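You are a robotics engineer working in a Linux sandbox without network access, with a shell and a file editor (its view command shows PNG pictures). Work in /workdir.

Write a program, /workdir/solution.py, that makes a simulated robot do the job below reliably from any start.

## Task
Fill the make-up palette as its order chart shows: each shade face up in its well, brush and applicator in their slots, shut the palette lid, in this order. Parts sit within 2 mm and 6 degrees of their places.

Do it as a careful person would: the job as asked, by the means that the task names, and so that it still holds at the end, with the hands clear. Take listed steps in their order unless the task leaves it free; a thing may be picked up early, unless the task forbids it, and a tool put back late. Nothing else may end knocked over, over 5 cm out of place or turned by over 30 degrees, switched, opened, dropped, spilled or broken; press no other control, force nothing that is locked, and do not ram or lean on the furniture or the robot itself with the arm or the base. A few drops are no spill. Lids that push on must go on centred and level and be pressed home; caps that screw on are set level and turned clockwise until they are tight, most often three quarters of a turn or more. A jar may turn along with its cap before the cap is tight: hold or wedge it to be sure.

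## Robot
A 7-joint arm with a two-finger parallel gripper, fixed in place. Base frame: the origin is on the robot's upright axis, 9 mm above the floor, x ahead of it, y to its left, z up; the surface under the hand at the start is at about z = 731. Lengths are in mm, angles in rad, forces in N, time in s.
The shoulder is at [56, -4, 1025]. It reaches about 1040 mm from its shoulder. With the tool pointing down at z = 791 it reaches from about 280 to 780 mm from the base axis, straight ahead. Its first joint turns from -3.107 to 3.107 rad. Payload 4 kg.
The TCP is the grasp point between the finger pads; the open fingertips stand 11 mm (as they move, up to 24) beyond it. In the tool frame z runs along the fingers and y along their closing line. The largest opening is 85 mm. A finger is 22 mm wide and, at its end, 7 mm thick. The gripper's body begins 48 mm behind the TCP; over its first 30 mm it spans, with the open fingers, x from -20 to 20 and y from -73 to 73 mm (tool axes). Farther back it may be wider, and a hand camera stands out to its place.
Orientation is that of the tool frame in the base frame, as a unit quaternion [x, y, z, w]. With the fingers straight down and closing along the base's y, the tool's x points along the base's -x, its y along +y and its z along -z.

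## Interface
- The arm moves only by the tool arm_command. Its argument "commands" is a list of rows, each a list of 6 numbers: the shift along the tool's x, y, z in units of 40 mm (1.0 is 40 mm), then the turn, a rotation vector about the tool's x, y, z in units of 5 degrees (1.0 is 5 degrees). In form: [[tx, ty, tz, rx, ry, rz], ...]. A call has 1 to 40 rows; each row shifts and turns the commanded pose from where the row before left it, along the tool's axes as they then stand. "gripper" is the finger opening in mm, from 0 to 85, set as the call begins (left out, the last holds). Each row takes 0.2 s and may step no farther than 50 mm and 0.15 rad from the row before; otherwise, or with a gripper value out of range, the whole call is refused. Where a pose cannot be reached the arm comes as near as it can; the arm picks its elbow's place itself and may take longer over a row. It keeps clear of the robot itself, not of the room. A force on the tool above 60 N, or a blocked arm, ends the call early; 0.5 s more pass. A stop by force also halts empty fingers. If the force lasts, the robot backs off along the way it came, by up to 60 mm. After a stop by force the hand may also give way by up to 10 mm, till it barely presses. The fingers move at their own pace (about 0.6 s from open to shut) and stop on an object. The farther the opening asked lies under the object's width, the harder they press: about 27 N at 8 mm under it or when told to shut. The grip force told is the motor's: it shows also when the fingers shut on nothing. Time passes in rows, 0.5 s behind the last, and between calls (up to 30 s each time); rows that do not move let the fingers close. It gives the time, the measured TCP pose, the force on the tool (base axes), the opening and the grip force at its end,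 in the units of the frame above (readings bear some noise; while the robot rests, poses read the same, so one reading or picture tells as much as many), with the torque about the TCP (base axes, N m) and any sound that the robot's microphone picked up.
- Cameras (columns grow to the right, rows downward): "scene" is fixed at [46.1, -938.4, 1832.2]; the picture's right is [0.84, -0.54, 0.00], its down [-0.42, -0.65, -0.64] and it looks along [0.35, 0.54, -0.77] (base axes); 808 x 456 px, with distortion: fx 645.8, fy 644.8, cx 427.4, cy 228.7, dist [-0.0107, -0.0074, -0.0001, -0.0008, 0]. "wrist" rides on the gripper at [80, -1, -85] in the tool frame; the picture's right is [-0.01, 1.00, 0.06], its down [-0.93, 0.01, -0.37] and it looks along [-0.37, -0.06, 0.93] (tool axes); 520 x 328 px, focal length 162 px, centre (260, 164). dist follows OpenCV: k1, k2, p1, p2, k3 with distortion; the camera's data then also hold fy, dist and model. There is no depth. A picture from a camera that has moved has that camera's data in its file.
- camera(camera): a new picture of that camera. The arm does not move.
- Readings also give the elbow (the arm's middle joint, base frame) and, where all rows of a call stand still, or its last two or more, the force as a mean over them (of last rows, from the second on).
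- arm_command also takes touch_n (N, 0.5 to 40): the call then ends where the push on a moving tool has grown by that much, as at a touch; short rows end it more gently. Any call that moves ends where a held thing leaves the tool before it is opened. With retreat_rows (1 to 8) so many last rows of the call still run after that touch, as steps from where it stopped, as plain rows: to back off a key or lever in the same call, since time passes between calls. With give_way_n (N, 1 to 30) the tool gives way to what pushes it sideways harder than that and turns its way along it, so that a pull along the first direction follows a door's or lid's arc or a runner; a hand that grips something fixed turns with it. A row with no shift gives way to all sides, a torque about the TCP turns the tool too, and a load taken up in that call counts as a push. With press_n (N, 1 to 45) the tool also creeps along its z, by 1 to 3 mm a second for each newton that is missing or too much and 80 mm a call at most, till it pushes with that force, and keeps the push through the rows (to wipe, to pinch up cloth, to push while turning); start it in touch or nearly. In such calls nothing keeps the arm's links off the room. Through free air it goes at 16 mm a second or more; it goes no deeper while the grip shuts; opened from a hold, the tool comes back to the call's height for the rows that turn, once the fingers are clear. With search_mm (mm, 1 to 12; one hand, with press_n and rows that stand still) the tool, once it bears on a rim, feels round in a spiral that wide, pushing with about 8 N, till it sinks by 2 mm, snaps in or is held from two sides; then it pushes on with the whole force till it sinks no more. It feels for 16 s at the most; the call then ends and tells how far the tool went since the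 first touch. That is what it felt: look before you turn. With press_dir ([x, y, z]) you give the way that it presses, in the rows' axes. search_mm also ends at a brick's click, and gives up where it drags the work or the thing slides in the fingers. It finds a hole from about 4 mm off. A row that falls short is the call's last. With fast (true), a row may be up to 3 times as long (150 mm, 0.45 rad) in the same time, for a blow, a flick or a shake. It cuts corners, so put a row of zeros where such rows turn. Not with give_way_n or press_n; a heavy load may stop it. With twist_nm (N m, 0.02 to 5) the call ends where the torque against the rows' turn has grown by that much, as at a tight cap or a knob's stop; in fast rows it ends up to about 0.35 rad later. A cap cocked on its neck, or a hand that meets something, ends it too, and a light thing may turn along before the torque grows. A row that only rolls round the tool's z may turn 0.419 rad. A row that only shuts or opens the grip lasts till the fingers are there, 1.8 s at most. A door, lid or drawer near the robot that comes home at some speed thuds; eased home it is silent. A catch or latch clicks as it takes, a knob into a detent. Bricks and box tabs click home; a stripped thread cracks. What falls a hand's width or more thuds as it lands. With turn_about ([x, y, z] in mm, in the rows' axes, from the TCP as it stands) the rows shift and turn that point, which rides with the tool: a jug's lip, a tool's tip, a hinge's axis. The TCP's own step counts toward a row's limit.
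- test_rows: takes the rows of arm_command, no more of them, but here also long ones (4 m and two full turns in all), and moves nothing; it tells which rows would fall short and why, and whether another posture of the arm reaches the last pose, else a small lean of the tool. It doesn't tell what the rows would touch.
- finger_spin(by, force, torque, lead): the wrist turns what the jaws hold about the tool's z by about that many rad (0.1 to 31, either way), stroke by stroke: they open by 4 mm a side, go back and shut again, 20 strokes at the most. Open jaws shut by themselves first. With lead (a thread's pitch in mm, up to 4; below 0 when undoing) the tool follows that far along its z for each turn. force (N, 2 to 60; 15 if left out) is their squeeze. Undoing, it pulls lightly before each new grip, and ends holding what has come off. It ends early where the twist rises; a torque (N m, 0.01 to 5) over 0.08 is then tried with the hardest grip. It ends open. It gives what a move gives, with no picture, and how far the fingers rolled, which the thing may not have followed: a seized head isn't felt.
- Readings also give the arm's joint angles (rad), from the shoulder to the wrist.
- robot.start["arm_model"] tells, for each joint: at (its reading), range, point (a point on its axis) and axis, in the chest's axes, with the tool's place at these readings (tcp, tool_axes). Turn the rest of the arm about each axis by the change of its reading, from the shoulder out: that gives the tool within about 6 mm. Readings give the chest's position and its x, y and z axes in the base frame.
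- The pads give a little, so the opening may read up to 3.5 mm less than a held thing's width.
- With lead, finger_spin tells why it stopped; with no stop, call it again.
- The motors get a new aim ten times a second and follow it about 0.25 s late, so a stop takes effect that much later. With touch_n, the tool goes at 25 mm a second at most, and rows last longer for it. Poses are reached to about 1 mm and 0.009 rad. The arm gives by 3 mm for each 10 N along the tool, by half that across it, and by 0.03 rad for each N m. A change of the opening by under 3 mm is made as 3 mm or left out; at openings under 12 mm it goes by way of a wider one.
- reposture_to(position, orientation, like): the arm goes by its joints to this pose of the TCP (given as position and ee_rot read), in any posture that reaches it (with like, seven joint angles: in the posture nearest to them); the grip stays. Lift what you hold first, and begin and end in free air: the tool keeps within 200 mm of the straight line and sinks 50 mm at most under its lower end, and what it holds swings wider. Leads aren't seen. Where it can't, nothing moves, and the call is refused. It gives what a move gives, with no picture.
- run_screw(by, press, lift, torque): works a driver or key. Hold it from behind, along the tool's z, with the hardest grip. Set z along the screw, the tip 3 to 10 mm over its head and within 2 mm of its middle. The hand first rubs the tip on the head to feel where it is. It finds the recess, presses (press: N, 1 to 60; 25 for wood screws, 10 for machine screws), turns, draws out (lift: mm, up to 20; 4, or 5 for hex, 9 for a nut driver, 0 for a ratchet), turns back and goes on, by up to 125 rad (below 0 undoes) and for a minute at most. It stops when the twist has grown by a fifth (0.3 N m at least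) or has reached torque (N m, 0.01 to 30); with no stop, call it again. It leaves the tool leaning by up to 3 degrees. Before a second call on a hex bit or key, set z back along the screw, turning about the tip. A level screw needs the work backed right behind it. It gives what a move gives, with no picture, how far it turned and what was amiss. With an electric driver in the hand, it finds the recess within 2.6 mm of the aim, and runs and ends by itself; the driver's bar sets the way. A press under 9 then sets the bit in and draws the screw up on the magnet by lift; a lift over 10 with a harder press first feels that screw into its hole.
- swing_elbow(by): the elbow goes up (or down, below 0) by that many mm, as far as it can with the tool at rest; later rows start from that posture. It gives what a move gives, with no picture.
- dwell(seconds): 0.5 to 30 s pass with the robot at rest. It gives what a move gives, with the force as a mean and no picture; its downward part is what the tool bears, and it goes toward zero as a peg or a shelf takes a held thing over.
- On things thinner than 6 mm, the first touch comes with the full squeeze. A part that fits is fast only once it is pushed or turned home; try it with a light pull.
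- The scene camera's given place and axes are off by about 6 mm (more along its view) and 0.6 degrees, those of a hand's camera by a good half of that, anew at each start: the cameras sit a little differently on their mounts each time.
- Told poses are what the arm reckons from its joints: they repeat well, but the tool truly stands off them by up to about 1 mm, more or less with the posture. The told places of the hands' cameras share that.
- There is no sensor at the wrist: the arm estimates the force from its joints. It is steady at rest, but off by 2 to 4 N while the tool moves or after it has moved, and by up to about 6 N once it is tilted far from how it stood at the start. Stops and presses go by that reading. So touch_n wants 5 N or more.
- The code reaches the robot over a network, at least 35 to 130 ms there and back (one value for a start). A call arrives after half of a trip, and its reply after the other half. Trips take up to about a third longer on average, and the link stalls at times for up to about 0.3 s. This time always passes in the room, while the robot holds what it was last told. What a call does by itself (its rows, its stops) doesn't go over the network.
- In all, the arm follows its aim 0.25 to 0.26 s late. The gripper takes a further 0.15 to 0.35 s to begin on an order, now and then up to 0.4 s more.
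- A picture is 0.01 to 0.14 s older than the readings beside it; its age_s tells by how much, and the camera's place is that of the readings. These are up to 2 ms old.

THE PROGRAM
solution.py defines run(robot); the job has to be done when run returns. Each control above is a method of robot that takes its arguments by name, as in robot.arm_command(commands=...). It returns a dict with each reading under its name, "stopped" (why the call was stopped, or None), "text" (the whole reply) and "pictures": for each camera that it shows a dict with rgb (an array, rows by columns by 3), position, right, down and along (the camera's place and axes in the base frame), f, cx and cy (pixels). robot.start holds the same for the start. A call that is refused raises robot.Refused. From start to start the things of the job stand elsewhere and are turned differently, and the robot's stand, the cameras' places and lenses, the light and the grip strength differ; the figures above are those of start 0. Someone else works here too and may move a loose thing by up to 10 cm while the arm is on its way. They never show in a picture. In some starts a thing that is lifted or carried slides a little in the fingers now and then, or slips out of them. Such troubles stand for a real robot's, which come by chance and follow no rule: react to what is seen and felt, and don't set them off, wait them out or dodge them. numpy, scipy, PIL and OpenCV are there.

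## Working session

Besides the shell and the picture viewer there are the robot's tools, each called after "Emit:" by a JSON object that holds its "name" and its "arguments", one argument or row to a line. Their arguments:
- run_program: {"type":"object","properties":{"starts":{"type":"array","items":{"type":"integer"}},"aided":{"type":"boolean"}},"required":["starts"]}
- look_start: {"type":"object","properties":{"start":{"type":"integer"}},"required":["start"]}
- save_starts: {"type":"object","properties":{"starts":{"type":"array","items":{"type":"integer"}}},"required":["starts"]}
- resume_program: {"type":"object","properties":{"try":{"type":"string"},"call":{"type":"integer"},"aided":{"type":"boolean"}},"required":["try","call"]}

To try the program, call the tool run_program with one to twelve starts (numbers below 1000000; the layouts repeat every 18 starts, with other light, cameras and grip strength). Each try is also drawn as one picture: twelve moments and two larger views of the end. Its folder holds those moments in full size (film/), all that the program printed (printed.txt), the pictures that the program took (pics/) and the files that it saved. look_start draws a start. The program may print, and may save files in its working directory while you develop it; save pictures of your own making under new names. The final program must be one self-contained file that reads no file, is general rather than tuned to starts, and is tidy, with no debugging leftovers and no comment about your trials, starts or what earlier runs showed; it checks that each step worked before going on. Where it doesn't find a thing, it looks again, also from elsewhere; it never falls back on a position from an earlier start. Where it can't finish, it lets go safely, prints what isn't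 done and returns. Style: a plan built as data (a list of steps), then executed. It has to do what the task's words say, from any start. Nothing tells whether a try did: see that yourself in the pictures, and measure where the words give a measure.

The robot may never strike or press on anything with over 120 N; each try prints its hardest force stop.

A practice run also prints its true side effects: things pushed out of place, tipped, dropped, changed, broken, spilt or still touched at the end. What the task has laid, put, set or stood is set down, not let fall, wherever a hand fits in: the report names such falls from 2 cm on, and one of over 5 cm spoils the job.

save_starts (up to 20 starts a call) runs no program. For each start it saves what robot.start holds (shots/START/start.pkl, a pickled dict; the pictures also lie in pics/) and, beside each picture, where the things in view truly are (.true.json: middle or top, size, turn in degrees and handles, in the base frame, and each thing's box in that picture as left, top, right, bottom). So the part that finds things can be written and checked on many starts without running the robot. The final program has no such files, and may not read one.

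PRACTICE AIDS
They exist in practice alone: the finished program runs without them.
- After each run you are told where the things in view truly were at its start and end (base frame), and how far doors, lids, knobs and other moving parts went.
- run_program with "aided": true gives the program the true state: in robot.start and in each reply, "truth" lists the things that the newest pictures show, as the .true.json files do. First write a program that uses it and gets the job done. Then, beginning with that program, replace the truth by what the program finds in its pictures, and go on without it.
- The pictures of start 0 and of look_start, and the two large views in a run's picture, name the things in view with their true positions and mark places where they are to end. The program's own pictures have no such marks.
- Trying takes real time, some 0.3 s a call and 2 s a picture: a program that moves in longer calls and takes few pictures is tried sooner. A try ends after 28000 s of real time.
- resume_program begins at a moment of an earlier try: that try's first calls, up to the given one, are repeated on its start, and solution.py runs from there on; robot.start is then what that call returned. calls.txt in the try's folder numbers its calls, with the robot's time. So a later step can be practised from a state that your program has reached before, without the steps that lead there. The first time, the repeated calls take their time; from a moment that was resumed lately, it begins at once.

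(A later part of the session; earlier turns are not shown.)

```bash
cd /workdir/dev && cat p2_find.py p4_room.py
```

```text
# --------------------------------------------------------------------------------------- parts

@dataclass(eq=False)
class Part:
    kind: str
    centre: np.ndarray      # middle of the top face
    yaw: float              # direction of the long side; for a tool, of its tip
    well: int = -1          # where the chart wants it; -1 for a spare
    doubt: float = 0.0      # how badly its shape and colour match
    pitch: float = 0.0
    bank: float = 0.0

    def point(self, local, scale):
        axes = Rotation.from_euler("ZYX", [self.yaw, self.pitch, self.bank]).as_matrix()
        return self.centre + scale * np.asarray(local, float) @ axes.T

    def gap(self, points, scale):
        """Level distance of points from the part's outline."""
        local = turned(points - self.centre, -self.yaw)[..., :2]
        half = scale * np.array(PART_SIZE[self.kind][:2]) / 2
        if self.kind == "round":
            return np.linalg.norm(local, axis=-1) - half[0]
        return box_gap(local, -half, half)


def is_bare(lab):
    return (np.hypot(lab[..., 1], lab[..., 2]) < 6.5) & (lab[..., 0] > BARE[0] - 15)


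def shade(lab):
    """Colours in a space where distance tells shades apart and depends little on the light."""
    rgb = cv2.cvtColor(np.float32(lab).reshape(1, -1, 3), cv2.COLOR_Lab2RGB).reshape(np.shape(lab))
    hue = tints(rgb)
    strength = np.hypot(np.linalg.norm(hue, axis=-1, keepdims=True), 0.13)
    return np.concatenate([0.3 * lab[..., :1], 25 * hue / strength], -1)


def colour_spots(kind):
    """Points at which to read the colours of a part's body and of its tip."""
    ring, _ = circle_outline(1.0, 6)
    if kind == "tool":
        return np.array([ring * [10, 1.5, 0] + HANDLE_MIDDLE, ring * 1.5 + TIP_MIDDLE])
    return np.array([ring * 4, ring * 7])


def find_shapes(lab, cell, kind, least, shades=None):
    """Patches of a part's shape that are even inside and differ from all that surrounds them;
    a tool must also have the given shades. Gives scores, places and directions, the best first."""
    length, width, _ = PART_SIZE[kind]
    if kind == "round":
        points, normals = circle_outline(width / 2, 12)
    else:
        points, normals = box_outline(length / 2, width / 2, corner=4.5, spacing=9.0)
    inner, outer, cores = points - 4.5 * normals, points + (1.5 + width / 9) * normals, 0 * points
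    pad = int(40 / cell)
    padded = cv2.copyMakeBorder(lab, *[pad] * 4, cv2.BORDER_REPLICATE)
    likeness = []
    if kind == "tool":
        keep = np.abs(inner[:, 0] - HANDLE_END) > 3
        inner, outer = inner[keep], outer[keep]
        cores = np.where(inner[:, :1] > HANDLE_END, TIP_MIDDLE, HANDLE_MIDDLE)
        handle, tip = (np.clip((limit - np.linalg.norm(shade(padded) - wanted, axis=-1)) / 4, 0, 1)
                       for wanted, limit in zip(shades, (9, 12.5)))
        likeness = [(handle, (-17, 0, 0)), (handle, (3, 0, 0)), (tip, TIP_MIDDLE)]
    padded[..., 0] *= 0.7

    def offset(image, point, yaw):
        i, j, _ = pad + np.rint(turned(point, yaw) / cell).astype(int)
        return image[i:i + lab.shape[0], j:j + lab.shape[1]]

    def contrasts(others, yaw):
        return np.array([cv2.transform(cv2.absdiff(offset(padded, a, yaw), offset(padded, b, yaw)),
                                       np.ones((1, 3))) for a, b in zip(inner, others)])

    yaws = np.arange(0, {"round": 1, "oblong": 180, "tool": 360}[kind], 10) * DEG
    scores = []
    for yaw in yaws:
        steps = contrasts(outer, yaw)
        clear = steps / (steps + 3 + contrasts(cores, yaw).mean(0))
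        score = clear.mean(0) - clear.std(0)
        for image, point in likeness:
            score *= offset(image, point, yaw)
        scores.append(score)
    best, turn = np.max(scores, axis=0), np.argmax(scores, axis=0)
    peaks = np.argwhere((best > least) & (best >= cv2.dilate(best, disc(14 / cell))))
    return sorted(((best[i, j], (i, j), yaws[turn[i, j]]) for i, j in peaks), reverse=True)


def find_parts(views, grid, palette, chart, order):
    """The loose and the seated parts within the grid, and the cells that something covers."""
    points = grid.points(palette.table + 7.5 * palette.scale)
    lab, _ = mosaic(views, points)
    bare = np.float32(is_bare(lab) | (palette.jig_gap(points) < 0))
    in_the_open = cv2.blur(bare, (int(110 / grid.cell),) * 2) > 0.45
    wanted = [("round", 0.55, None), ("oblong", 0.55, None)]
    wanted += [("tool", 0.4, order[i]) for i, well in enumerate(WELLS) if well[0] == "tool"]
    shapes = [(score, spot, yaw, kind) for kind, least, shades in wanted
              for score, spot, yaw in find_shapes(lab, grid.cell / palette.scale, kind, least, shades)]
    parts = []
    for score, spot, yaw, kind in sorted(shapes, key=lambda shape: (shape[3] == "tool", -shape[0])):
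        part = Part(kind, points[spot], yaw)
        spots = part.point(colour_spots(kind), palette.scale)
        if (not in_the_open[spot] or chart.hides(part.centre)
                or any(other.gap(spots, palette.scale).min() < 0 for other in parts)):
            continue
        colours = np.median(lab[grid.index(spots)], axis=1)
        unlike = np.linalg.norm(order - shade(colours), axis=-1).max(1)
        unlike[[well[0] != kind for well in WELLS]] = np.inf
        around = bare[grid.index(part.point(part_outline(kind, 9.0)[0], palette.scale))].mean()
        part.well = int(unlike.argmin()) if unlike.min() < 9 or kind == "tool" else -1
        part.doubt = min(unlike.min(), 9) + 20 * (1 - score) + 6 * (1 - around)
        if part.doubt < (21 if kind == "tool" else 16):
            parts.append(part)
    eye = np.mean([view.place for view in views], axis=0)
    for part in parts:
        for _ in range(2):
            ray = part.centre - eye
            part.centre = eye + ray * (palette.part_top(part.kind, part.centre) - eye[2]) / ray[2]
    return parts, points[~is_bare(lab)]


def fit_part(views, part, scale, doubt, spans=(5, 3, 2)):
    """Fit a pan's coloured face, or a tool's handle, to its edges. `doubt` says how far the part
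    may be from the guess: along, across, up, and in yaw, pitch and bank.
    Gives the part and the share of its outline that agrees with it."""
    points, normals = part_outline(part.kind, -PAN_RIM)
    if part.kind == "tool":
        points, normals = box_outline(HANDLE_END - HANDLE_MIDDLE[0], 5.0, spacing=1.2)
        points += HANDLE_MIDDLE
    doubt = np.r_[doubt, 0.5]
    images, outlines = [], []
    for view in views:
        body = np.median(view.colours(part.point(colour_spots(part.kind)[0], scale)), axis=0)
        images.append(np.linalg.norm((view.lab - body) * np.float32([0.7, 1, 1]), axis=-1))
        # A dark handle's walls look like its top, so on the camera's side its foot is the edge.
        facing = turned(normals, part.yaw) * (view.place - part.point(points, scale))
        foot = (facing.sum(1) > 0) & (part.kind == "tool") & (body[0] < 40)
        outlines.append(points - np.outer(foot, UP) * PART_SIZE[part.kind][2])

    def unpack(values):
        return replace(part, centre=part.centre + turned(values[:3], part.yaw),
                       yaw=part.yaw + values[3], pitch=values[4], bank=values[5])

    def misses(values, edges):
        guess = unpack(values)
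        return np.concatenate(
            [np.sum((view.project(guess.point(outline[found] + values[6] * normals[found], scale))
                     - pixels) * across, 1)
             for view, outline, (found, pixels, across) in zip(views, outlines, edges)]
            + [0.3 * values / doubt])

    values = np.zeros(7)
    for span in spans:
        guess = unpack(values)
        edges = [find_edges(view, image, guess.point(outline, scale), turned(normals, guess.yaw),
                            span, 1.0, 0.7) for view, image, outline in zip(views, images, outlines)]
        fit = least_squares(misses, values, x_scale=doubt, loss="cauchy", f_scale=0.2 * span,
                            args=(edges,))
        values = fit.x
    return unpack(values), np.sum(np.abs(fit.fun[:-7]) < 0.7) / (len(points) * len(views))


# ----------------------------------------------------------------------------------- obstacles

def flat_pixels(views, level):
    """For each view, the pixels that show something low: the other views agree on its colour."""
    grid = Grid((100, -850), (1050, 850), 4.0)
    floor = grid.points(level)
    usual, count = mosaic(views, floor)
    agrees = [view.sees(floor)
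              & (np.linalg.norm(shade(view.colours(floor)) - shade(usual), axis=-1) < 6)
              for view in views]
    flat = np.sum(agrees, axis=0) >= np.maximum(3, 0.75 * count)
    pixels = np.dstack(np.indices(views[0].rgb.shape[:2])[::-1])
    return [(flat & agree)[grid.index(view.on_plane(pixels, level * UP))]
            for view, agree in zip(views, agrees)]


class Room:
    """The tall things that the hand keeps clear of: the lid, the chart and whatever else stands
    on the table. The last is the space through which no view shows the table or a flat thing."""

    CELL, LOW, HIGH = 6.0, 54.0, 200.0

    def __init__(self, views, palette, chart, lid):
        self.palette, self.chart, self.lid = palette, chart, lid
        self.grid = Grid((100, -850), (1050, 850), self.CELL)
        floor = self.grid.points(palette.table)

        def carve(cells, height, see_through):
            cells = cells.copy()
            for view, image in zip(views, see_through):
                cells[cells] = sample(image, view.project(floor[cells] + height * UP)) < 0.5
            return cells

        bare = [is_bare(view.lab) for view in views]
        flat = np.logical_or(bare, flat_pixels(views, palette.table + 7))
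        bare, flat = ([cv2.erode(np.float32(mask), disc(1)) * view.open_pixels(4.0)
                       for view, mask in zip(views, masks)] for masks in (bare, flat))
        covered = (np.any([view.sees(floor) for view in views], axis=0) & ~chart.hides(floor)
                   & (np.linalg.norm(self.grid.xy, axis=-1) > 320) & (palette.jig_gap(floor) > 10))
        solid = []
        for height in np.arange(0, self.HIGH + 60, self.CELL):
            covered = carve(covered, height, bare) & (height <= self.HIGH)
            solid.append(carve(covered, height, flat) if height > 15 else covered)
        things, _ = ndimage.label(np.dstack(solid))
        high = np.bincount(things[..., int(self.LOW / self.CELL):].ravel(), minlength=things.max() + 1)
        self.distance = (ndimage.distance_transform_edt((things == 0) | (high[things] < 8)) - 1) * self.CELL

    def things_gap(self, points):
        height = points[..., 2] - self.palette.table
        level = np.clip(height / self.CELL, 0, self.distance.shape[2] - 1)
        return self.distance[(*self.grid.index(points), level.astype(int))]

    def lid_gap(self, points):
        """A lid that leans back may sink on to its stop, so it takes up that whole sector."""
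        local = self.palette.local(points) - [HINGE, 0, 0]
        last = LID_STOP if self.lid > 100 * DEG else self.lid + 3 * DEG
        angle = np.clip(np.arctan2(local[..., 0], local[..., 2]) + np.pi / 2, self.lid - DEG, last)
        c, s = np.cos(angle), np.sin(angle)
        in_lid = np.stack([local[..., 2] * s - local[..., 0] * c, local[..., 1],
                           local[..., 0] * s + local[..., 2] * c], -1)
        return self.palette.scale * box_gap(in_lid, (0, -CASE_HALF[1], 0),
                                            (CLASP[0] + 2, CASE_HALF[1], LID_THICKNESS))

    def chart_gap(self, points):
        local = self.chart.local(points)
        height = points[..., 2] - self.chart.point([CHART_TOP, 0, 0])[2]
        return np.maximum(height, self.chart.scale * np.maximum(
            local[..., 2], np.abs(local[..., 1]) - CHART_HALF_WIDTH)) - 3

    def clearance(self, poses, opening, laden=False):
        """For each pose, the hand's least distance from anything tall."""
        poses = np.atleast_2d(poses)
        points = (hand_points(int(opening), laden) @ tool_axes(poses).transpose(0, 2, 1)
                  + poses[:, None, :3])
        return np.min([gap(points) for gap in (self.things_gap, self.lid_gap, self.chart_gap)],
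                      axis=(0, 2))
```

```bash
cd /workdir/dev && cat p5_arm.py p6_plan.py
```

```text
# ----------------------------------------------------------------------------------------- arm

class Arm:
    """Moves the tool between poses. `aim` is the commanded pose, `at` the measured one."""

    def __init__(self, robot):
        self.robot, self.lens = robot, Lens()
        self.aim = np.zeros(6)
        self.read(robot.start)
        self.aim = self.at.copy()
        model = robot.start["arm_model"]
        joints = np.array(model["point"], float)
        self.shoulder = robot.start["chest position"] + at_height(joints[0], joints[1, 2])
        self.span = np.linalg.norm(joints[[3, 5]] - joints[[1, 3]], axis=1).sum()
        self.wrist = np.linalg.norm(model["tcp"] - joints[5])

    def read(self, reply):
        axes = Rotation.from_quat(reply["ee_rot"]).as_matrix() @ FINGERS_DOWN
        yaw, tilt, roll = Rotation.from_matrix(axes).as_euler("ZYX")
        self.at = pose(reply["position"], self.aim[3] + wrap(yaw - self.aim[3]), -tilt, roll)
        self.width, self.joints = reply["width"], np.array(reply["joint angles"], float)
        self.reply = reply

    def bearing(self, point):
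        return np.arctan2(point[..., 1] - self.shoulder[1], point[..., 0] - self.shoulder[0])

    @property
    def easy_way(self):
        """The sense of yaw in which the last joint has the most room."""
        return -np.sign(self.joints[2])

    def reaches(self, poses):
        offset = poses[..., :3] - self.wrist * tool_axes(poses)[..., 2] - self.shoulder
        stretch = np.linalg.norm(offset, axis=-1) / self.span
        yaw = self.easy_way * (poses[..., 3] - np.arctan2(offset[..., 1], offset[..., 0]))
        elbow = 2 * np.arccos(stretch.clip(max=1))
        return (stretch > 0.34) & (stretch < 0.985) & (np.abs(yaw - 0.6 * elbow) < 2.75)

    def move(self, *targets, step=45.0, turn=0.14, **options):
        """Go through the poses in straight lines. False if something ended the move early."""
        path = line_through([self.aim, *targets], step, turn)
        path = np.vstack([path, path[-1:]])
        axes = tool_axes(path)
        shifts = np.einsum("nji,nj->ni", axes[:-1], np.diff(path[:, :3], axis=0))
        turns = Rotation.from_matrix(axes[:-1].transpose(0, 2, 1) @ axes[1:]).as_rotvec()
        rows = np.hstack([shifts / 40, turns / (5 * DEG)]).tolist()
        for first in range(0, len(rows), 40):
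            stretch = path[first:first + 41]
            reply = self.robot.arm_command(commands=rows[first:first + 40], **options)
            self.aim = stretch[len(stretch) // 2]
            self.read(reply)
            self.aim = stretch[-1]
            if reply["stopped"] or "out of reach" in reply["text"]:
                line = line_through(stretch, 0.1, 0.002)
                gaps = np.linalg.norm((line - self.at) * [1, 1, 1, 50, 50, 50], axis=1)
                self.aim = line[gaps.argmin()] if gaps.min() < 3 else self.at.copy()
                return False
        return True

    def go(self, *targets, **options):
        if not self.move(*targets, **options):
            raise Trouble(self.reply["stopped"] or "a pose is out of reach")

    def feel_down(self, depth, step=2.0):
        """Sink by up to `depth`. True if the tool touched something."""
        arrived = self.move(shifted(self.aim, -depth * UP), step=step, touch_n=6)
        if not arrived and not self.reply["stopped"]:
            raise Trouble("a pose is out of reach")
        return not arrived

    def grip(self, opening):
        """Set the opening and wait until the fingers are there or held up."""
        for _ in range(4):
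            before = self.width
            self.read(self.robot.arm_command(commands=[[0.0] * 6], gripper=float(opening)))
            if min(abs(self.width - opening), abs(self.width - before)) < 0.5:
                break

    def reposture(self, target, like):
        try:
            reply = self.robot.reposture_to(
                position=target[:3].tolist(), like=[float(angle) for angle in like],
                orientation=Rotation.from_matrix(tool_axes(target)).as_quat().tolist())
        except self.robot.Refused:
            return False
        self.aim = target
        self.read(reply)
        if reply["stopped"]:
            self.aim = self.at.copy()
        return not reply["stopped"]

    def renew_aim(self):
        """Rows are relative, so stops blur the commanded pose; this sets it exactly again."""
        self.reposture(self.aim, self.joints)

    def free_wrist(self):
        """Take a posture in which the last joint can turn far both ways."""
        side = np.sign(self.joints[6])
        for place in ([450, 0, 1050], [520, 0, 1080], [430, 130, 1050], [430, -130, 1050]):
            for k in (side, -side):
                like = [-0.8 * k, 0.7, -1.6 * k, 1.55, -2.45 * k, -1.6, -0.8 * k]
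                if self.reposture(pose(place), like) and abs(self.joints[6]) < 1.4:
                    return
            self.move(pose(place))
        raise Trouble("the arm finds no posture that frees its wrist")

    def look(self):
        picture = self.robot.camera(camera="wrist")["pictures"]["wrist"]
        return View(picture, self.at, self.width, self.lens)


# ------------------------------------------------------------------------------ motion planning

HOVER = 32.0        # parts are carried this high: clear of flat things, and no long fall
LID_JAWS = 38.0     # the opening in which the lid's edge rides loosely


@dataclass
class Grasp:
    pose: np.ndarray        # where the open fingertips meet what the part lies on
    width: float
    opening: float
    twist: float            # the part's yaw against the hand's
    square: bool            # held so, the part can go straight into its well


def has_room(arm, room, low, opening, need):
    """Whether the hand can work at a low pose and has free air above it."""
    column = np.array([shifted(low, rise * UP) for rise in (0, 16, HOVER, 55, 80, 110)])
    return arm.reaches(column[:3]).all() and room.clearance(column, opening).min() >= need


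def find_route(arm, room, goal, opening, laden):
    """Poses that lead to the goal in reach and clear of everything, or None. Where the straight
    line is blocked, trees of random steps grow from both ends; a load stays low if it can."""
    ends = np.array([arm.aim, goal])
    tight = room.clearance(ends, opening, laden)

    def distances(poses, other):
        return np.linalg.norm((poses - other) * [1, 1, 1, 80, 160, 160], axis=-1)

    def advance(start, target):
        """The last clear pose on the line to the target, and whether it is the target."""
        poses = line_through([start, target], 10.0, 0.09)
        need = (tight + 0.1 * distances(poses[:, None], ends)).min(1).clip(max=14) - 1.5
        good = arm.reaches(poses) & (room.clearance(poses, opening, laden) >= need)
        good[0] = True
        return poses[good.argmin() - 1], good.all()

    def straighten(path):
        if len(path) == 1:
            return []
        last = next((k for k in range(len(path) - 1, 1, -1) if advance(path[0], path[k])[1]), 1)
        return [path[last]] + straighten(path[last:])

    if advance(*ends)[1]:
        return [goal]
    low = np.r_[ends[:, :2].min(0) - 200, ends[:, 2].min(), ends[:, 3].min() - 0.7, 0, 0]
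    high = np.r_[ends[:, :2].max(0) + 200, ends[:, 2].max(), ends[:, 3].max() + 0.7, 0.4, 0]
    random, trees = np.random.default_rng(0), ([[ends[0]]], [[ends[1]]])
    for count in range(900):
        target = random.uniform(low, shifted(high, (0 if laden and count < 500 else 150) * UP))
        for tree, stride in ((trees[count % 2], 70), (trees[1 - count % 2], 2000)):
            gaps = distances(np.array([path[-1] for path in tree]), target)
            path = tree[gaps.argmin()]
            share = stride / max(gaps.min(), stride)
            target, arrived = advance(path[-1], path[-1] + share * (target - path[-1]))
            if np.array_equal(target, path[-1]):
                break
            tree.append(path + [target])
        else:
            if arrived:
                return straighten(line_through(trees[0][-1] + trees[1][-1][-2::-1], 40.0, 0.4))
    return None


def grasps(arm, room, part, clutter):
    """Ways to take a part, the best first. `clutter` are points of flat things around it."""
    palette, bearing = room.palette, arm.bearing(part.centre)
    length, width, height = palette.size(part.kind)
    on_case = palette.case_gap(part.centre) < 0
    floor = at_height(part.centre, palette.centre[2] if on_case else palette.table)
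    gaps = part.gap(clutter, palette.scale)
    clutter = clutter[(gaps > 5) & (gaps < 40)]
    lies_free = (palette.jig_gap(part.centre) > width / 2 - 3
                 and (part.kind != "tool" or np.sum((gaps > 4) & (gaps < 7)) < 4))
    twists = {"round": np.arange(24) * 15, "oblong": (0, 90, 180, 270), "tool": (0, 180)}
    slides = {"round": (0,), "oblong": (0, 8, -8), "tool": (-3, 5, -11, 13, -19)}
    options = []
    for turn, tilt, slide, room_to_spare in itertools.product(
            twists[part.kind], np.array([0, 8, 16, 24, 32, -12, -24]) * DEG, slides[part.kind], (15, 9)):
        middle = bearing + 0.6 * arm.easy_way
        yaw = middle + wrap(part.yaw + turn * DEG - middle)
        twist = {"round": 0, "oblong": turn % 180, "tool": turn}[part.kind] * DEG
        across = length if twist == 90 * DEG else width
        opening = across + room_to_spare
        tips = floor + (slide + 9 * tilt) * heading(yaw) + 11 * abs(np.sin(tilt)) * UP
        near = np.abs(turned(clutter - tips, -yaw)[:, :2])
        crowd = np.sum(box_gap(near, (0, 0), (11, opening / 2 + 7)) < 3)
        square = lies_free and tilt == 0 and twist == 0 and abs(slide) < 9
        cost = (abs(yaw - (bearing + palette.yaw) / 2) + 5 * abs(tilt) + 2 * (not square)
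                + abs(slide) / 10 + (room_to_spare < 15) + 3 * np.log1p(crowd / 2))
        options.append((cost, Grasp(pose(tips, yaw, tilt), across, opening, twist, square)))
    options.sort(key=lambda option: option[0])
    for need in (12, 5):
        for cost, grasp in options:
            back = -fingertip(grasp.opening) * tool_axes(grasp.pose)[:, 2]
            grasp = replace(grasp, pose=shifted(grasp.pose, back))
            if (need < 12 or cost < 7) and has_room(arm, room, grasp.pose, grasp.opening, need):
                yield grasp


def lid_pose(arm, palette, angle):
    """The pose in which the open jaws straddle the lid's edge, beside the clasp."""
    way = arm.easy_way
    lean = np.interp(angle, [30 * DEG, 95 * DEG], [30 * DEG, 12 * DEG])
    slant = np.clip((np.pi / 2 - angle - lean) / (45 * DEG), -1, 1)
    edge = pose(palette.on_lid(angle, LID_LENGTH, 45 * way, LID_THICKNESS / 2),
                palette.yaw + way * np.pi / 2, 0, -way * lean)
    return shifted(edge, tool_axes(edge) @ [0, -9 * way * slant, 14 - fingertip(LID_JAWS)])
```

```bash
cd /workdir/dev && cat p7_job.py devlog.py
```

```text
# ----------------------------------------------------------------------------------------- job

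# Bearing (degrees), distance and tilt (degrees) of the poses from which the table is surveyed.
SURVEY = ((0, 420, 0), (45, 420, 0), (42, 660, 15), (14, 660, 15), (-14, 660, 15),
          (-42, 660, 15), (-45, 420, 0))
SECOND_SURVEY = ((-60, 540, 5), (-28, 540, 5), (0, 560, 5), (28, 540, 5), (60, 540, 5))


class Job:
    def __init__(self, robot):
        self.arm = Arm(robot)
        self.views = []
        self.palette = self.chart = self.order = self.room = None
        self.parts, self.filled = [], set()
        self.fixtures = self.spots = self.clutter = None
        self.held = self.grasp = None
        self.hang = 0.0         # from the TCP down to the underside of the held part

    # ---- getting to know the table

    def free_wrist(self):
        self.arm.free_wrist()

    def survey(self, stations):
        for bearing, span, tilt in stations:
            point = at_height(span * heading(bearing * DEG), TABLE_GUESS + 280)
            self.travel(pose(point, bearing * DEG, tilt * DEG), 85)
            yield self.arm.look()

    def look_from(self, ahead, left, height, yaw=0, tilt=0):
        """A picture from a pose that is given against the palette, with its angles in degrees."""
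        point = self.palette.centre + turned([ahead, left, height], self.palette.yaw)
        self.travel(pose(point, self.palette.yaw + yaw * DEG, tilt * DEG), 85)
        return self.arm.look()

    def find_palette(self):
        """Find the empty palette, and calibrate the camera on its wells."""
        wells = range(len(WELLS))
        for stations in (SURVEY, SECOND_SURVEY):
            self.views += self.survey(stations)
            self.arm.lens.tint = table_tint(self.views)
            self.palette, score = spot_palette(self.views)
            if score < 0.6:
                continue
            close = [self.look_from(10, 0, 200)]
            self.palette, _, _ = fit_palette(close, self.palette, wells, (8, 6, 4, 2), 3)
            close += [self.look_from(*station) for station in
                      ((-35, 0, 130, -65), (-35, 0, 130, 65), (-25, 0, 130, 0, 25), (-10, 0, 75))]
            self.views += close
            self.palette, agree, count = fit_palette(close, self.palette, wells,
                                                     (8, 6, 4, 2.5, 1.5, 1.5), 11)
            note("palette", self.palette, score, agree, count, self.arm.lens, true("palette case"))
            if agree > 0.75 and count > 1500:
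                return
            self.arm.lens.mount[:] = 0
            self.arm.go(shifted(self.arm.aim, 150 * UP))
        raise Trouble("the palette is not to be seen")

    def read_chart(self):
        for left, tilt in ((-90, 30), (90, 30), (0, 40), (-170, 35), (170, 35)):
            self.views.append(self.look_from(40, left, 240, 0, tilt))
            self.chart = find_chart(self.views, self.palette)
            self.order = self.chart and read_order(self.views, self.chart)
            if self.order is not None and left >= 0:
                return
        raise Trouble("the order chart cannot be read")

    def take_stock(self):
        """Find the parts, the lid's angle, what stands in the way and where there is free table."""
        palette = self.palette
        lid = find_lid(self.views, palette, 60 * DEG, 130 * DEG) or 108 * DEG
        self.room = Room(self.views, palette, self.chart, lid)
        parts, covered = find_parts(self.views, Grid((230, -720), (930, 740), 2.0), palette,
                                    self.chart, self.order)
        self.parts = [part for part in parts if self.in_the_clear(part)]
        sure = [part for part in self.parts
                if part.doubt < 11 or part is self.best(part.well, self.parts)]
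        self.fixtures = covered[np.all([part.gap(covered, palette.scale) > 10 for part in sure]
                                       + [palette.jig_gap(covered) > -10], axis=0)]
        known = [part.centre for part in sure] + list(palette.point(box_outline(100, 140)[0]))
        spots = Grid((300, -600), (750, 600), 20.0).points(palette.table).reshape(-1, 3)
        self.spots = spots[Delaunay(np.array(known)[:, :2]).find_simplex(spots[:, :2]) >= 0]
        note("lid", lid / DEG, true("palette lid"), self.chart, *[f"\n{p}" for p in self.parts])

    def feel_palette(self):
        """Touch the case's rim, so that the wells' height is known as the arm reckons it."""
        self.open_lid()
        self.travel(pose(self.palette.point([-20, -87, 0]) + (fingertip(0) + 14) * UP,
                         self.palette.yaw), 0)
        touched = self.arm.feel_down(22)
        self.rim = self.arm.at[2] - fingertip(0)
        self.arm.go(shifted(self.arm.aim, HOVER * UP))
        note("rim", self.rim, self.palette.centre[2])
        if not touched or abs(self.rim - self.palette.centre[2]) > 5:
            raise Trouble("the palette is not felt where it was seen")

    # ---- moving about

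    def travel(self, goal, opening=None):
        if not self.try_travel(goal, opening):
            raise Trouble("there is no clear way for the hand")

    def try_travel(self, goal, opening=None):
        """Go to a pose round all that is in the way; with an `opening`, the hand is empty."""
        arm, laden = self.arm, opening is None
        route = [goal] if self.room is None else find_route(
            arm, self.room, goal, arm.width if laden else opening, laden)
        if route is None:
            return False
        if not laden and abs(opening - arm.width) > 1:
            arm.grip(opening)
        note("route", np.array(route)[:, :3].round().tolist())
        arm.go(*route, step=25.0 if laden else 40.0, turn=0.1 if laden else 0.14)
        return True

    def rise(self, height=HOVER):
        self.arm.go(shifted(self.arm.aim, height * UP), step=12.0)

    # ---- finding a part

    def best(self, well, parts):
        return min((part for part in parts if part.well == well),
                   key=lambda part: part.doubt, default=None)

    def in_the_clear(self, part):
        return self.room.things_gap(at_height(part.centre, self.palette.table + 20)) > 0

    def take_note(self, view, centre, reach):
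        """Bring the list of parts up to date with what a view shows around a place."""
        grid = Grid(centre - reach - 30, centre + reach + 30, 1.5 if reach < 200 else 2.0)
        seen, self.clutter = find_parts([view], grid, self.palette, self.chart, self.order)

        def shown(part):
            outline = part.point(part_outline(part.kind, 3.0)[0], self.palette.scale)
            return np.abs(part.centre - centre)[:2].max() < reach and view.sees(outline).all()

        seen = [part for part in seen if shown(part) and self.in_the_clear(part)]
        self.parts = seen + [part for part in self.parts if not shown(part)]
        return seen

    def look_at(self, point, swing):
        """A picture of a place on the table, from as close and as square as there is room for."""
        for (back, height, tilt), turn in itertools.product(
                ((-35, 130, 0), (0, 150, 5), (0, 180, 12), (40, 180, 20), (80, 200, 28)), (swing, 0)):
            bearing = self.arm.bearing(point)
            spot = at_height(point - back * heading(bearing + turn), self.palette.table + height)
            goal = pose(spot, bearing + turn, tilt * DEG)
            if (self.arm.reaches(goal) and self.room.clearance(goal, 85) > 15
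                    and self.try_travel(goal, min(self.arm.width, 50))):
                self.arm.grip(85)
                return self.arm.look()
        raise Trouble("a part lies where the hand cannot get")

    def search(self, well, near):
        """Look for a part from higher up: round the place where it last was, then everywhere."""
        stations = SURVEY + SECOND_SURVEY
        if near is not None:
            span = np.clip(np.linalg.norm(near[:2]) - 40, 400, 620)
            stations = ((self.arm.bearing(near) / DEG, span, 5),) + stations
        for view in self.survey(stations):
            self.take_note(view, view.on_plane(view.centre, self.palette.centre), 300)
            if self.best(well, self.parts):
                return
        raise Trouble("the part is not to be seen")

    def locate(self, well):
        """The part for a well, as a new close picture shows it."""
        last = None
        for swing in np.array([0, 0, 45, -45, 0]) * DEG:
            if not self.best(well, self.parts):
                self.search(well, last)
            last = self.best(well, self.parts).centre
            view = self.look_at(last, swing)
            seen = self.take_note(view, last, 130)
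            part = self.best(well, self.parts)
            note("locate", well, part)
            if part in seen and np.linalg.norm(part.centre - last) < 45:
                fitted, agree = fit_part([view], part, self.palette.scale,
                                         (4, 4, 0.1, 0.2, 0.01, 0.01), (3, 2))
                note("fitted", fitted, agree, true(NAMES[well]))
                if agree > 0.4:
                    part.centre, part.yaw = fitted.centre, fitted.yaw
                return part
        raise Trouble("the part is not to be seen from close by")

    # ---- handling a part

    def obstacles_near(self, part):
        """Points of the flat things that the fingers should not come down on."""
        palette = self.palette
        points = [other.point(part_outline(other.kind, grow)[0], palette.scale)
                  for other in self.parts if other is not part for grow in (0, -3)]
        points.append(self.clutter[palette.case_gap(self.clutter) > 0])
        if palette.case_gap(part.centre) > 0:
            points.append(palette.point(box_outline(*CASE_HALF, spacing=1.0)[0]))
        return np.vstack(points)

    def hover_over(self, part):
        """Bring the open hand over a part. Gives the grasp, or None where there is no room."""
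        options = grasps(self.arm, self.room, part, self.obstacles_near(part))
        for grasp in itertools.islice(options, 12):
            if self.try_travel(shifted(grasp.pose, HOVER * UP), grasp.opening):
                note("grasp", grasp)
                return grasp
        return None

    def hemmed_in(self, well):
        """Whether a seated neighbour leaves no room for a finger beside this well."""
        kind, a, b = WELLS[well]
        return any(abs(a - a2) < 11 + PART_SIZE[kind2][0] / 2
                   and abs(b - b2) - (PART_SIZE[kind][1] + PART_SIZE[kind2][1]) / 2 < 9
                   for kind2, a2, b2 in (WELLS[i] for i in self.filled - {well}))

    def pick(self, part, grasp):
        """Feel for the surface beside the part, then grip at a known height over it and lift."""
        arm = self.arm
        _, width, height = self.palette.size(part.kind)
        if not arm.feel_down(HOVER + 8, step=2.5):
            raise Trouble("there is no table under the fingers")
        floor = arm.at[2] - fingertip(grasp.opening)
        square = grasp.square and abs(arm.at[2] - grasp.pose[2]) < 4 and self.lid_is_open()
        overlap = 3.0 if self.hemmed_in(part.well) else 0.57 * height

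        def close(across, tips):
            arm.go(shifted(arm.aim, (floor + tips + fingertip(across) - arm.aim[2]) * UP))
            arm.grip(max(across - 5, 0))

        close(grasp.width, height - overlap if square else 0.8)
        on_edge = part.kind == "tool" and 2 < arm.width < (width + height) / 2
        if on_edge:
            arm.grip(grasp.opening)
            close(height, width - 4)
        expected = height if on_edge else grasp.width
        note("pick", arm.width, expected, floor - self.palette.table, true(NAMES[part.well]))
        if not -3.5 < arm.width - expected < 2.5:
            arm.grip(grasp.opening)
            raise Trouble("the fingers did not close on the part")
        self.held, self.hang = part, arm.at[2] - floor
        self.grasp = replace(grasp, width=expected, square=square and not on_edge)
        self.rise()

    def let_go(self, margin):
        """Open the fingers, and note that the part is now between them."""
        arm = self.arm
        arm.grip(max(arm.width, self.grasp.width) + margin)
        tips = arm.at[:3] + fingertip(arm.width) * tool_axes(arm.at)[:, 2]
        self.held.centre = at_height(tips, self.palette.part_top(self.held.kind, tips))
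        self.held = None

    def set_aside(self):
        """Set the held part down on free table, from where it can be taken squarely.
        A tool that stood on its edge is leaned over, so that it ends up flat."""
        arm, room, palette, grasp = self.arm, self.room, self.palette, self.grasp
        gaps = np.min([cKDTree(self.fixtures[:, :2]).query(self.spots[:, :2])[0],
                       palette.jig_gap(self.spots)]
                      + [part.gap(self.spots, palette.scale)
                         for part in self.parts if part is not self.held], axis=0)
        way = sum(np.linalg.norm(self.spots - end, axis=1) for end in (arm.aim[:3], palette.centre))
        tilt = grasp.pose[4]
        lean = 45 * DEG if grasp.width < palette.size("tool")[1] - 1 and tilt == 0 else 0.0
        for spot, sense in itertools.product(self.spots[np.argsort(way / 40 - gaps.clip(max=65))][:80],
                                             (arm.easy_way, -arm.easy_way)):
            yaw = arm.bearing(spot) + (arm.easy_way / 8 + sense / 2) * grasp.twist
            down, again = pose(spot, yaw, tilt, sense * lean), pose(spot, yaw - sense * grasp.twist)
            down, again = (shifted(p, 4 * UP - fingertip(grasp.width) * tool_axes(p)[:, 2])
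                           for p in (down, again))
            if (all(has_room(arm, room, p, grasp.opening, 15) for p in (down, again))
                    and (palette.local(spot)[0] < 0 or abs(palette.local(spot)[1]) > 190)
                    and self.try_travel(shifted(down, HOVER * UP))):
                arm.feel_down(HOVER + 12, step=2.5)
                self.rise(3.0 if lean else 0.3)
                self.let_go(9)
                arm.go(shifted(arm.aim, -15 * tool_axes(arm.aim)[:, 2]), step=6.0)
                self.rise()
                return
        raise Trouble("there is no free table to set the part down on")

    def refit_palette(self, views):
        """The case has play in its jig, so its place is measured again for every part."""
        empty = [i for i in range(len(WELLS)) if i not in self.filled]
        palette, agree, count = fit_palette(views, self.palette, empty, (4, 2.5, 1.5), 3)
        note("refit", palette, agree, count, true("palette case"))
        if agree > 0.5 and count > 30:
            self.palette = self.room.palette = palette

    def insert(self, well):
        """Line the held part up with its well by sight, lower it in and let go."""
        arm, part, scale = self.arm, self.held, self.palette.scale
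        height, depth = self.palette.size(part.kind)[2], WELL_DEPTH * scale
        tips = 0.4 + (height - depth if self.hemmed_in(well) else 0)
        low = self.rim + max(self.hang - depth, fingertip(arm.width) + tips)
        high = self.rim + self.hang + 15
        self.travel(pose(at_height(self.palette.seat(well), high), self.palette.yaw))
        for _ in range(3):
            view = arm.look()
            self.refit_palette([view])
            guess = Part(part.kind, arm.at[:3] + (height - self.hang) * UP, arm.at[3])
            seen, agree = fit_part([view], guess, scale, (6, 0.4, 0.3, 0.02, 0.05, 0.01), (9, 5, 3, 2))
            note("held", turned(seen.centre - guess.centre, -guess.yaw), (seen.yaw - guess.yaw) / DEG, seen.pitch / DEG, agree, seen.centre, true(NAMES[well]))
            if agree < 0.15:
                raise Trouble("the part does not sit well in the fingers")
            turn = self.palette.yaw - seen.yaw if part.kind != "round" else 0.0
            place = self.palette.seat(well) - turned(seen.centre - arm.at[:3], turn)
            arm.go(pose(at_height(place, high - 7), arm.aim[3] + turn), step=4.0)
            arm.feel_down(high - 7 - low, step=1.5)
            note("in", arm.at[2] - low, arm.at[:2] - place[:2], true(NAMES[well]))
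            if arm.at[2] - low < 1.6:
                self.let_go(3.3)
                self.filled.add(well)
                self.rise()
                return
            self.rise(high - arm.aim[2])
        raise Trouble("the part does not go into its well")

    def check_seats(self, wells):
        """Look at these wells from two sides; those whose part sits flat in them count as filled."""
        left = np.mean([WELLS[i][2] for i in wells]) / 2
        views = [self.look_from(22, left + side, 70) for side in (-40, 40)]
        self.filled |= set(wells)
        self.refit_palette(views)
        palette = self.palette
        for well in wells:
            kind = WELLS[well][0]
            seat = Part(kind, palette.seat(well), palette.yaw)
            seen, agree = fit_part(views, seat, palette.scale,
                                   (3, 3, 2, 0.1, 0.15, 0.02 if kind == "tool" else 0.15))
            colours = mosaic(views, seat.point(colour_spots(kind), palette.scale))[0]
            unlike = np.linalg.norm(self.order - shade(np.median(colours, axis=1)), axis=-1).max(1)
            off = seen.centre - seat.centre
            note("seat", well, turned(off, -palette.yaw), np.array([seen.yaw - seat.yaw, seen.pitch, seen.bank]) / DEG, round(agree, 2), unlike[well], seat.centre, true(NAMES[well]))
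            if not (agree > 0.35 and unlike[well] < 12 and np.linalg.norm(off[:2]) < 1.8
                    and off[2] < 1.6 and np.hypot(seen.pitch, seen.bank) < 5 * DEG):
                self.filled.discard(well)

    def recover(self):
        """Get back to an empty hand in free air, whatever went wrong."""
        arm = self.arm
        if self.held and arm.width < self.grasp.width - 3.5:
            self.let_go(9)
        if self.room and arm.aim[2] < self.palette.table + 75:
            arm.move(shifted(arm.aim, (self.palette.table + 75 - arm.aim[2]) * UP), step=12.0)
        arm.renew_aim()
        if self.held:
            try:
                self.set_aside()
            except Trouble:
                if self.held:
                    arm.move(shifted(arm.aim, (self.palette.table - arm.aim[2]) * UP), step=4.0, touch_n=6)
                    self.let_go(9)
                    arm.move(shifted(arm.aim, 45 * UP), step=12.0)

    def fill(self, well):
        reason = "the part does not sit in its well"
        for _ in range(10):
            try:
                part = self.locate(well)
                self.arm.renew_aim()
                if np.linalg.norm((part.centre - self.palette.seat(well))[:2]) < 2:
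                    self.check_seats([well])
                if well in self.filled:
                    return
                grasp = self.hover_over(part)
                if grasp is None:
                    if not self.lid_is_open():
                        raise Trouble("the hand has no room at the part")
                    self.swing_lid(62 * DEG)
                    continue
                self.pick(part, grasp)
                if not self.grasp.square:
                    self.set_aside()
                    self.open_lid()
                    continue
                self.insert(well)
                self.check_seats([well])
                if well in self.filled:
                    return
            except Trouble as trouble:
                reason = str(trouble)
                note("TROUBLE", reason); print("trouble", well, reason[:60])
                self.recover()
        raise Trouble(reason)

    def check_all(self, kinds):
        """Look over all the wells of these kinds, and put right what has come out."""
        wells = [i for i, well in enumerate(WELLS) if well[0] in kinds]
        self.check_seats(wells)
        for well in wells:
            if well not in self.filled:
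                self.fill(well)

    # ---- the lid

    def lid_is_open(self):
        return self.room.lid > 107 * DEG

    def open_lid(self):
        for _ in range(3):
            if self.lid_is_open():
                return
            self.swing_lid(121 * DEG)
        raise Trouble("the lid does not stay open")

    def measure_lid(self):
        """Look down on the lid's clasp from two places."""
        room, views = self.room, []
        over = lid_pose(self.arm, self.palette, max(room.lid, 60 * DEG))
        for back in (0, 45, 90):
            self.travel(shifted(over, 70 * UP - back * heading(self.palette.yaw)), LID_JAWS)
            views.append(self.arm.look())
            angle = back and find_lid(views, self.palette, room.lid - 12 * DEG, room.lid + 20 * DEG)
            if angle:
                break
        angle = angle or find_lid(views, self.palette, 0.0, 130 * DEG)
        note("lid", angle and angle / DEG, true("palette lid"))
        if angle is None:
            raise Trouble("the lid's clasp is not to be seen")
        room.lid = angle

    def guide_lid(self, angle):
        """Lead the lid's edge round to an angle, loosely between the fingers."""
        arm = self.arm
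        self.measure_lid()
        arc = [lid_pose(arm, self.palette, a) for a in
               np.linspace(self.room.lid, angle, int(abs(angle - self.room.lid) / (3 * DEG)) + 2)]
        self.travel(shifted(arc[0], -40 * tool_axes(arc[0])[:, 2]), LID_JAWS)
        if not arm.move(arc[0], step=4.0, touch_n=7):
            self.rise(40)
            raise Trouble("the fingers met the lid's edge")
        arrived = arm.move(*arc[1:], touch_n=25)
        self.room.lid = angle
        return arrived

    def swing_lid(self, angle):
        self.guide_lid(angle)
        self.arm.go(shifted(self.arm.aim, -45 * tool_axes(self.arm.aim)[:, 2]), step=8.0)
        self.measure_lid()

    def lower_lid(self):
        """Ease the lid down until it rests on its catch."""
        arm = self.arm
        self.guide_lid(10 * DEG)
        arm.go(shifted(arm.aim, turned([-14, 0, 1], self.palette.yaw)), step=1.5)
        self.rise(45)
        self.room.lid = 3 * DEG
        note("lowered", true("palette lid"))

    def latch_lid(self):
        """Press on the lid behind its clasp, harder each time, until it stays down."""
        arm, palette = self.arm, self.palette
        shut = self.rim + LID_THICKNESS * palette.scale + fingertip(0)
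        self.travel(pose(at_height(palette.point([-48, 0, 0]), shut + 30), palette.yaw), 0)
        for force in (12, 22, 34, 45, 45):
            arm.feel_down(arm.aim[2] - shut + 5, step=1.5)
            note("latch", arm.at[2] - shut, true("palette lid"), arm.reply["text"])
            arm.read(arm.robot.arm_command(commands=[[0.0] * 6] * 8, press_n=force))
            note("pressed", arm.at[2] - shut, true("palette lid"), arm.reply["text"])
            arm.aim[2] = arm.at[2] - 0.3 * force
            self.rise(12 + 0.3 * force)
            arm.renew_aim()
            if force > 30:
                break

    def stand_clear(self):
        self.arm.go(shifted(self.arm.aim, 160 * UP))


def describe(well):
    kind, a, b = WELLS[well]
    row = "hinge-side" if a > 0 else "front" if a < 0 else "middle"
    if kind == "round":
        return f"fill the {row} {'left' if b > 30 else 'right' if b < 0 else 'centre'} round well"
    return f"fill the {row} {'tool slot' if kind == 'tool' else 'oblong well'}"


def make_plan():
    """The job as a list of steps: what is done, by which method, with which arguments."""
    def fills(*kinds):
        return [(describe(i), Job.fill, i) for i, well in enumerate(WELLS) if well[0] in kinds]

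    return [("free the wrist", Job.free_wrist),
            ("find the palette", Job.find_palette),
            ("read the order chart", Job.read_chart),
            ("find the parts", Job.take_stock),
            ("feel the palette's height", Job.feel_palette),
            *fills("oblong", "round"),
            ("check the shades", Job.check_all, ("oblong", "round")),
            *fills("tool"),
            ("check the whole palette", Job.check_all, ("oblong", "round", "tool")),
            ("lower the lid", Job.lower_lid),
            ("press the lid shut", Job.latch_lid),
            ("move the hand clear", Job.stand_clear)]


def run(robot):
    job, plan = Job(robot), make_plan()
    for number, (name, method, *arguments) in enumerate(plan):
        note("STEP", name)
        try:
            method(job, *arguments)
        except (Trouble, robot.Refused) as trouble:
            print(f"Could not {name}: {trouble}.")
            print("Not done: " + "; ".join(step[0] for step in plan[number:]) + ".")
            job.recover()
            return
    print("The palette is filled and shut.")


import pickle as _pickle, traceback as _tb
np.set_printoptions(precision=2, suppress=True, linewidth=200)
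_run = run
class _Robot:
    def __init__(s, r):
        s.r = r; s.start = r.start; s.Refused = r.Refused; s.log = [r.start]; s.last = r.start; s.n = 0; s.f = open('dev.txt', 'w')
        s.truth = {t['name']: t for t in r.start.get('truth', [])}
    def __getattr__(s, name):
        def call(**kw):
            try:
                d = getattr(s.r, name)(**kw)
            except s.r.Refused as e:
                note('REFUSED', name, str(e)[:200]); raise
            s.n += 1
            s.truth.update({t['name']: t for t in d.get('truth', [])})
            if name == 'camera':
                d['at'] = s.last; s.log.append(d); note('   #%d picture %d' % (s.n, len(s.log) - 1))
            elif 'position' in d:
                s.last = d
                extra = {k: v for k, v in d.items() if k not in s.start}
                note('   #%d' % s.n, name[:4], len(kw.get('commands', [])), {k: round(v, 1) for k, v in kw.items() if np.isscalar(v)}, 't', d['clock'], d['position'], 'w', d['width'], 'F', d['ft_force'], 'q', np.round(d['joint angles'], 1).tolist(), (d['stopped'] or '')[:70], 'SHORT' if 'out of reach' in d['text'] else '', extra or '')
            return d
        return call
def note(*a):
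    print(*a, file=_R.f, flush=True)
def true(name):
    return _R.truth.get(name)
def run(robot):
    global _R
    _R = _Robot(robot)
    try:
        _run(_R)
    except Exception:
        print(_tb.format_exc()); note(_tb.format_exc())
    finally:
        _pickle.dump(_R.log, open('log.pkl', 'wb'))
NAMES=['pink blusher','brown bronzer']+[n+' eyeshadow' for n in 'cream pink teal orange purple black gold red brown'.split()]+['eye brush','sponge applicator']
def true(name):
    t = _R.truth.get(name)
    return t and 'TRUE %s' % [t.get(k) for k in (('now',) if 'now' in t else ('centre', 'yaw', 'tilt'))]
```

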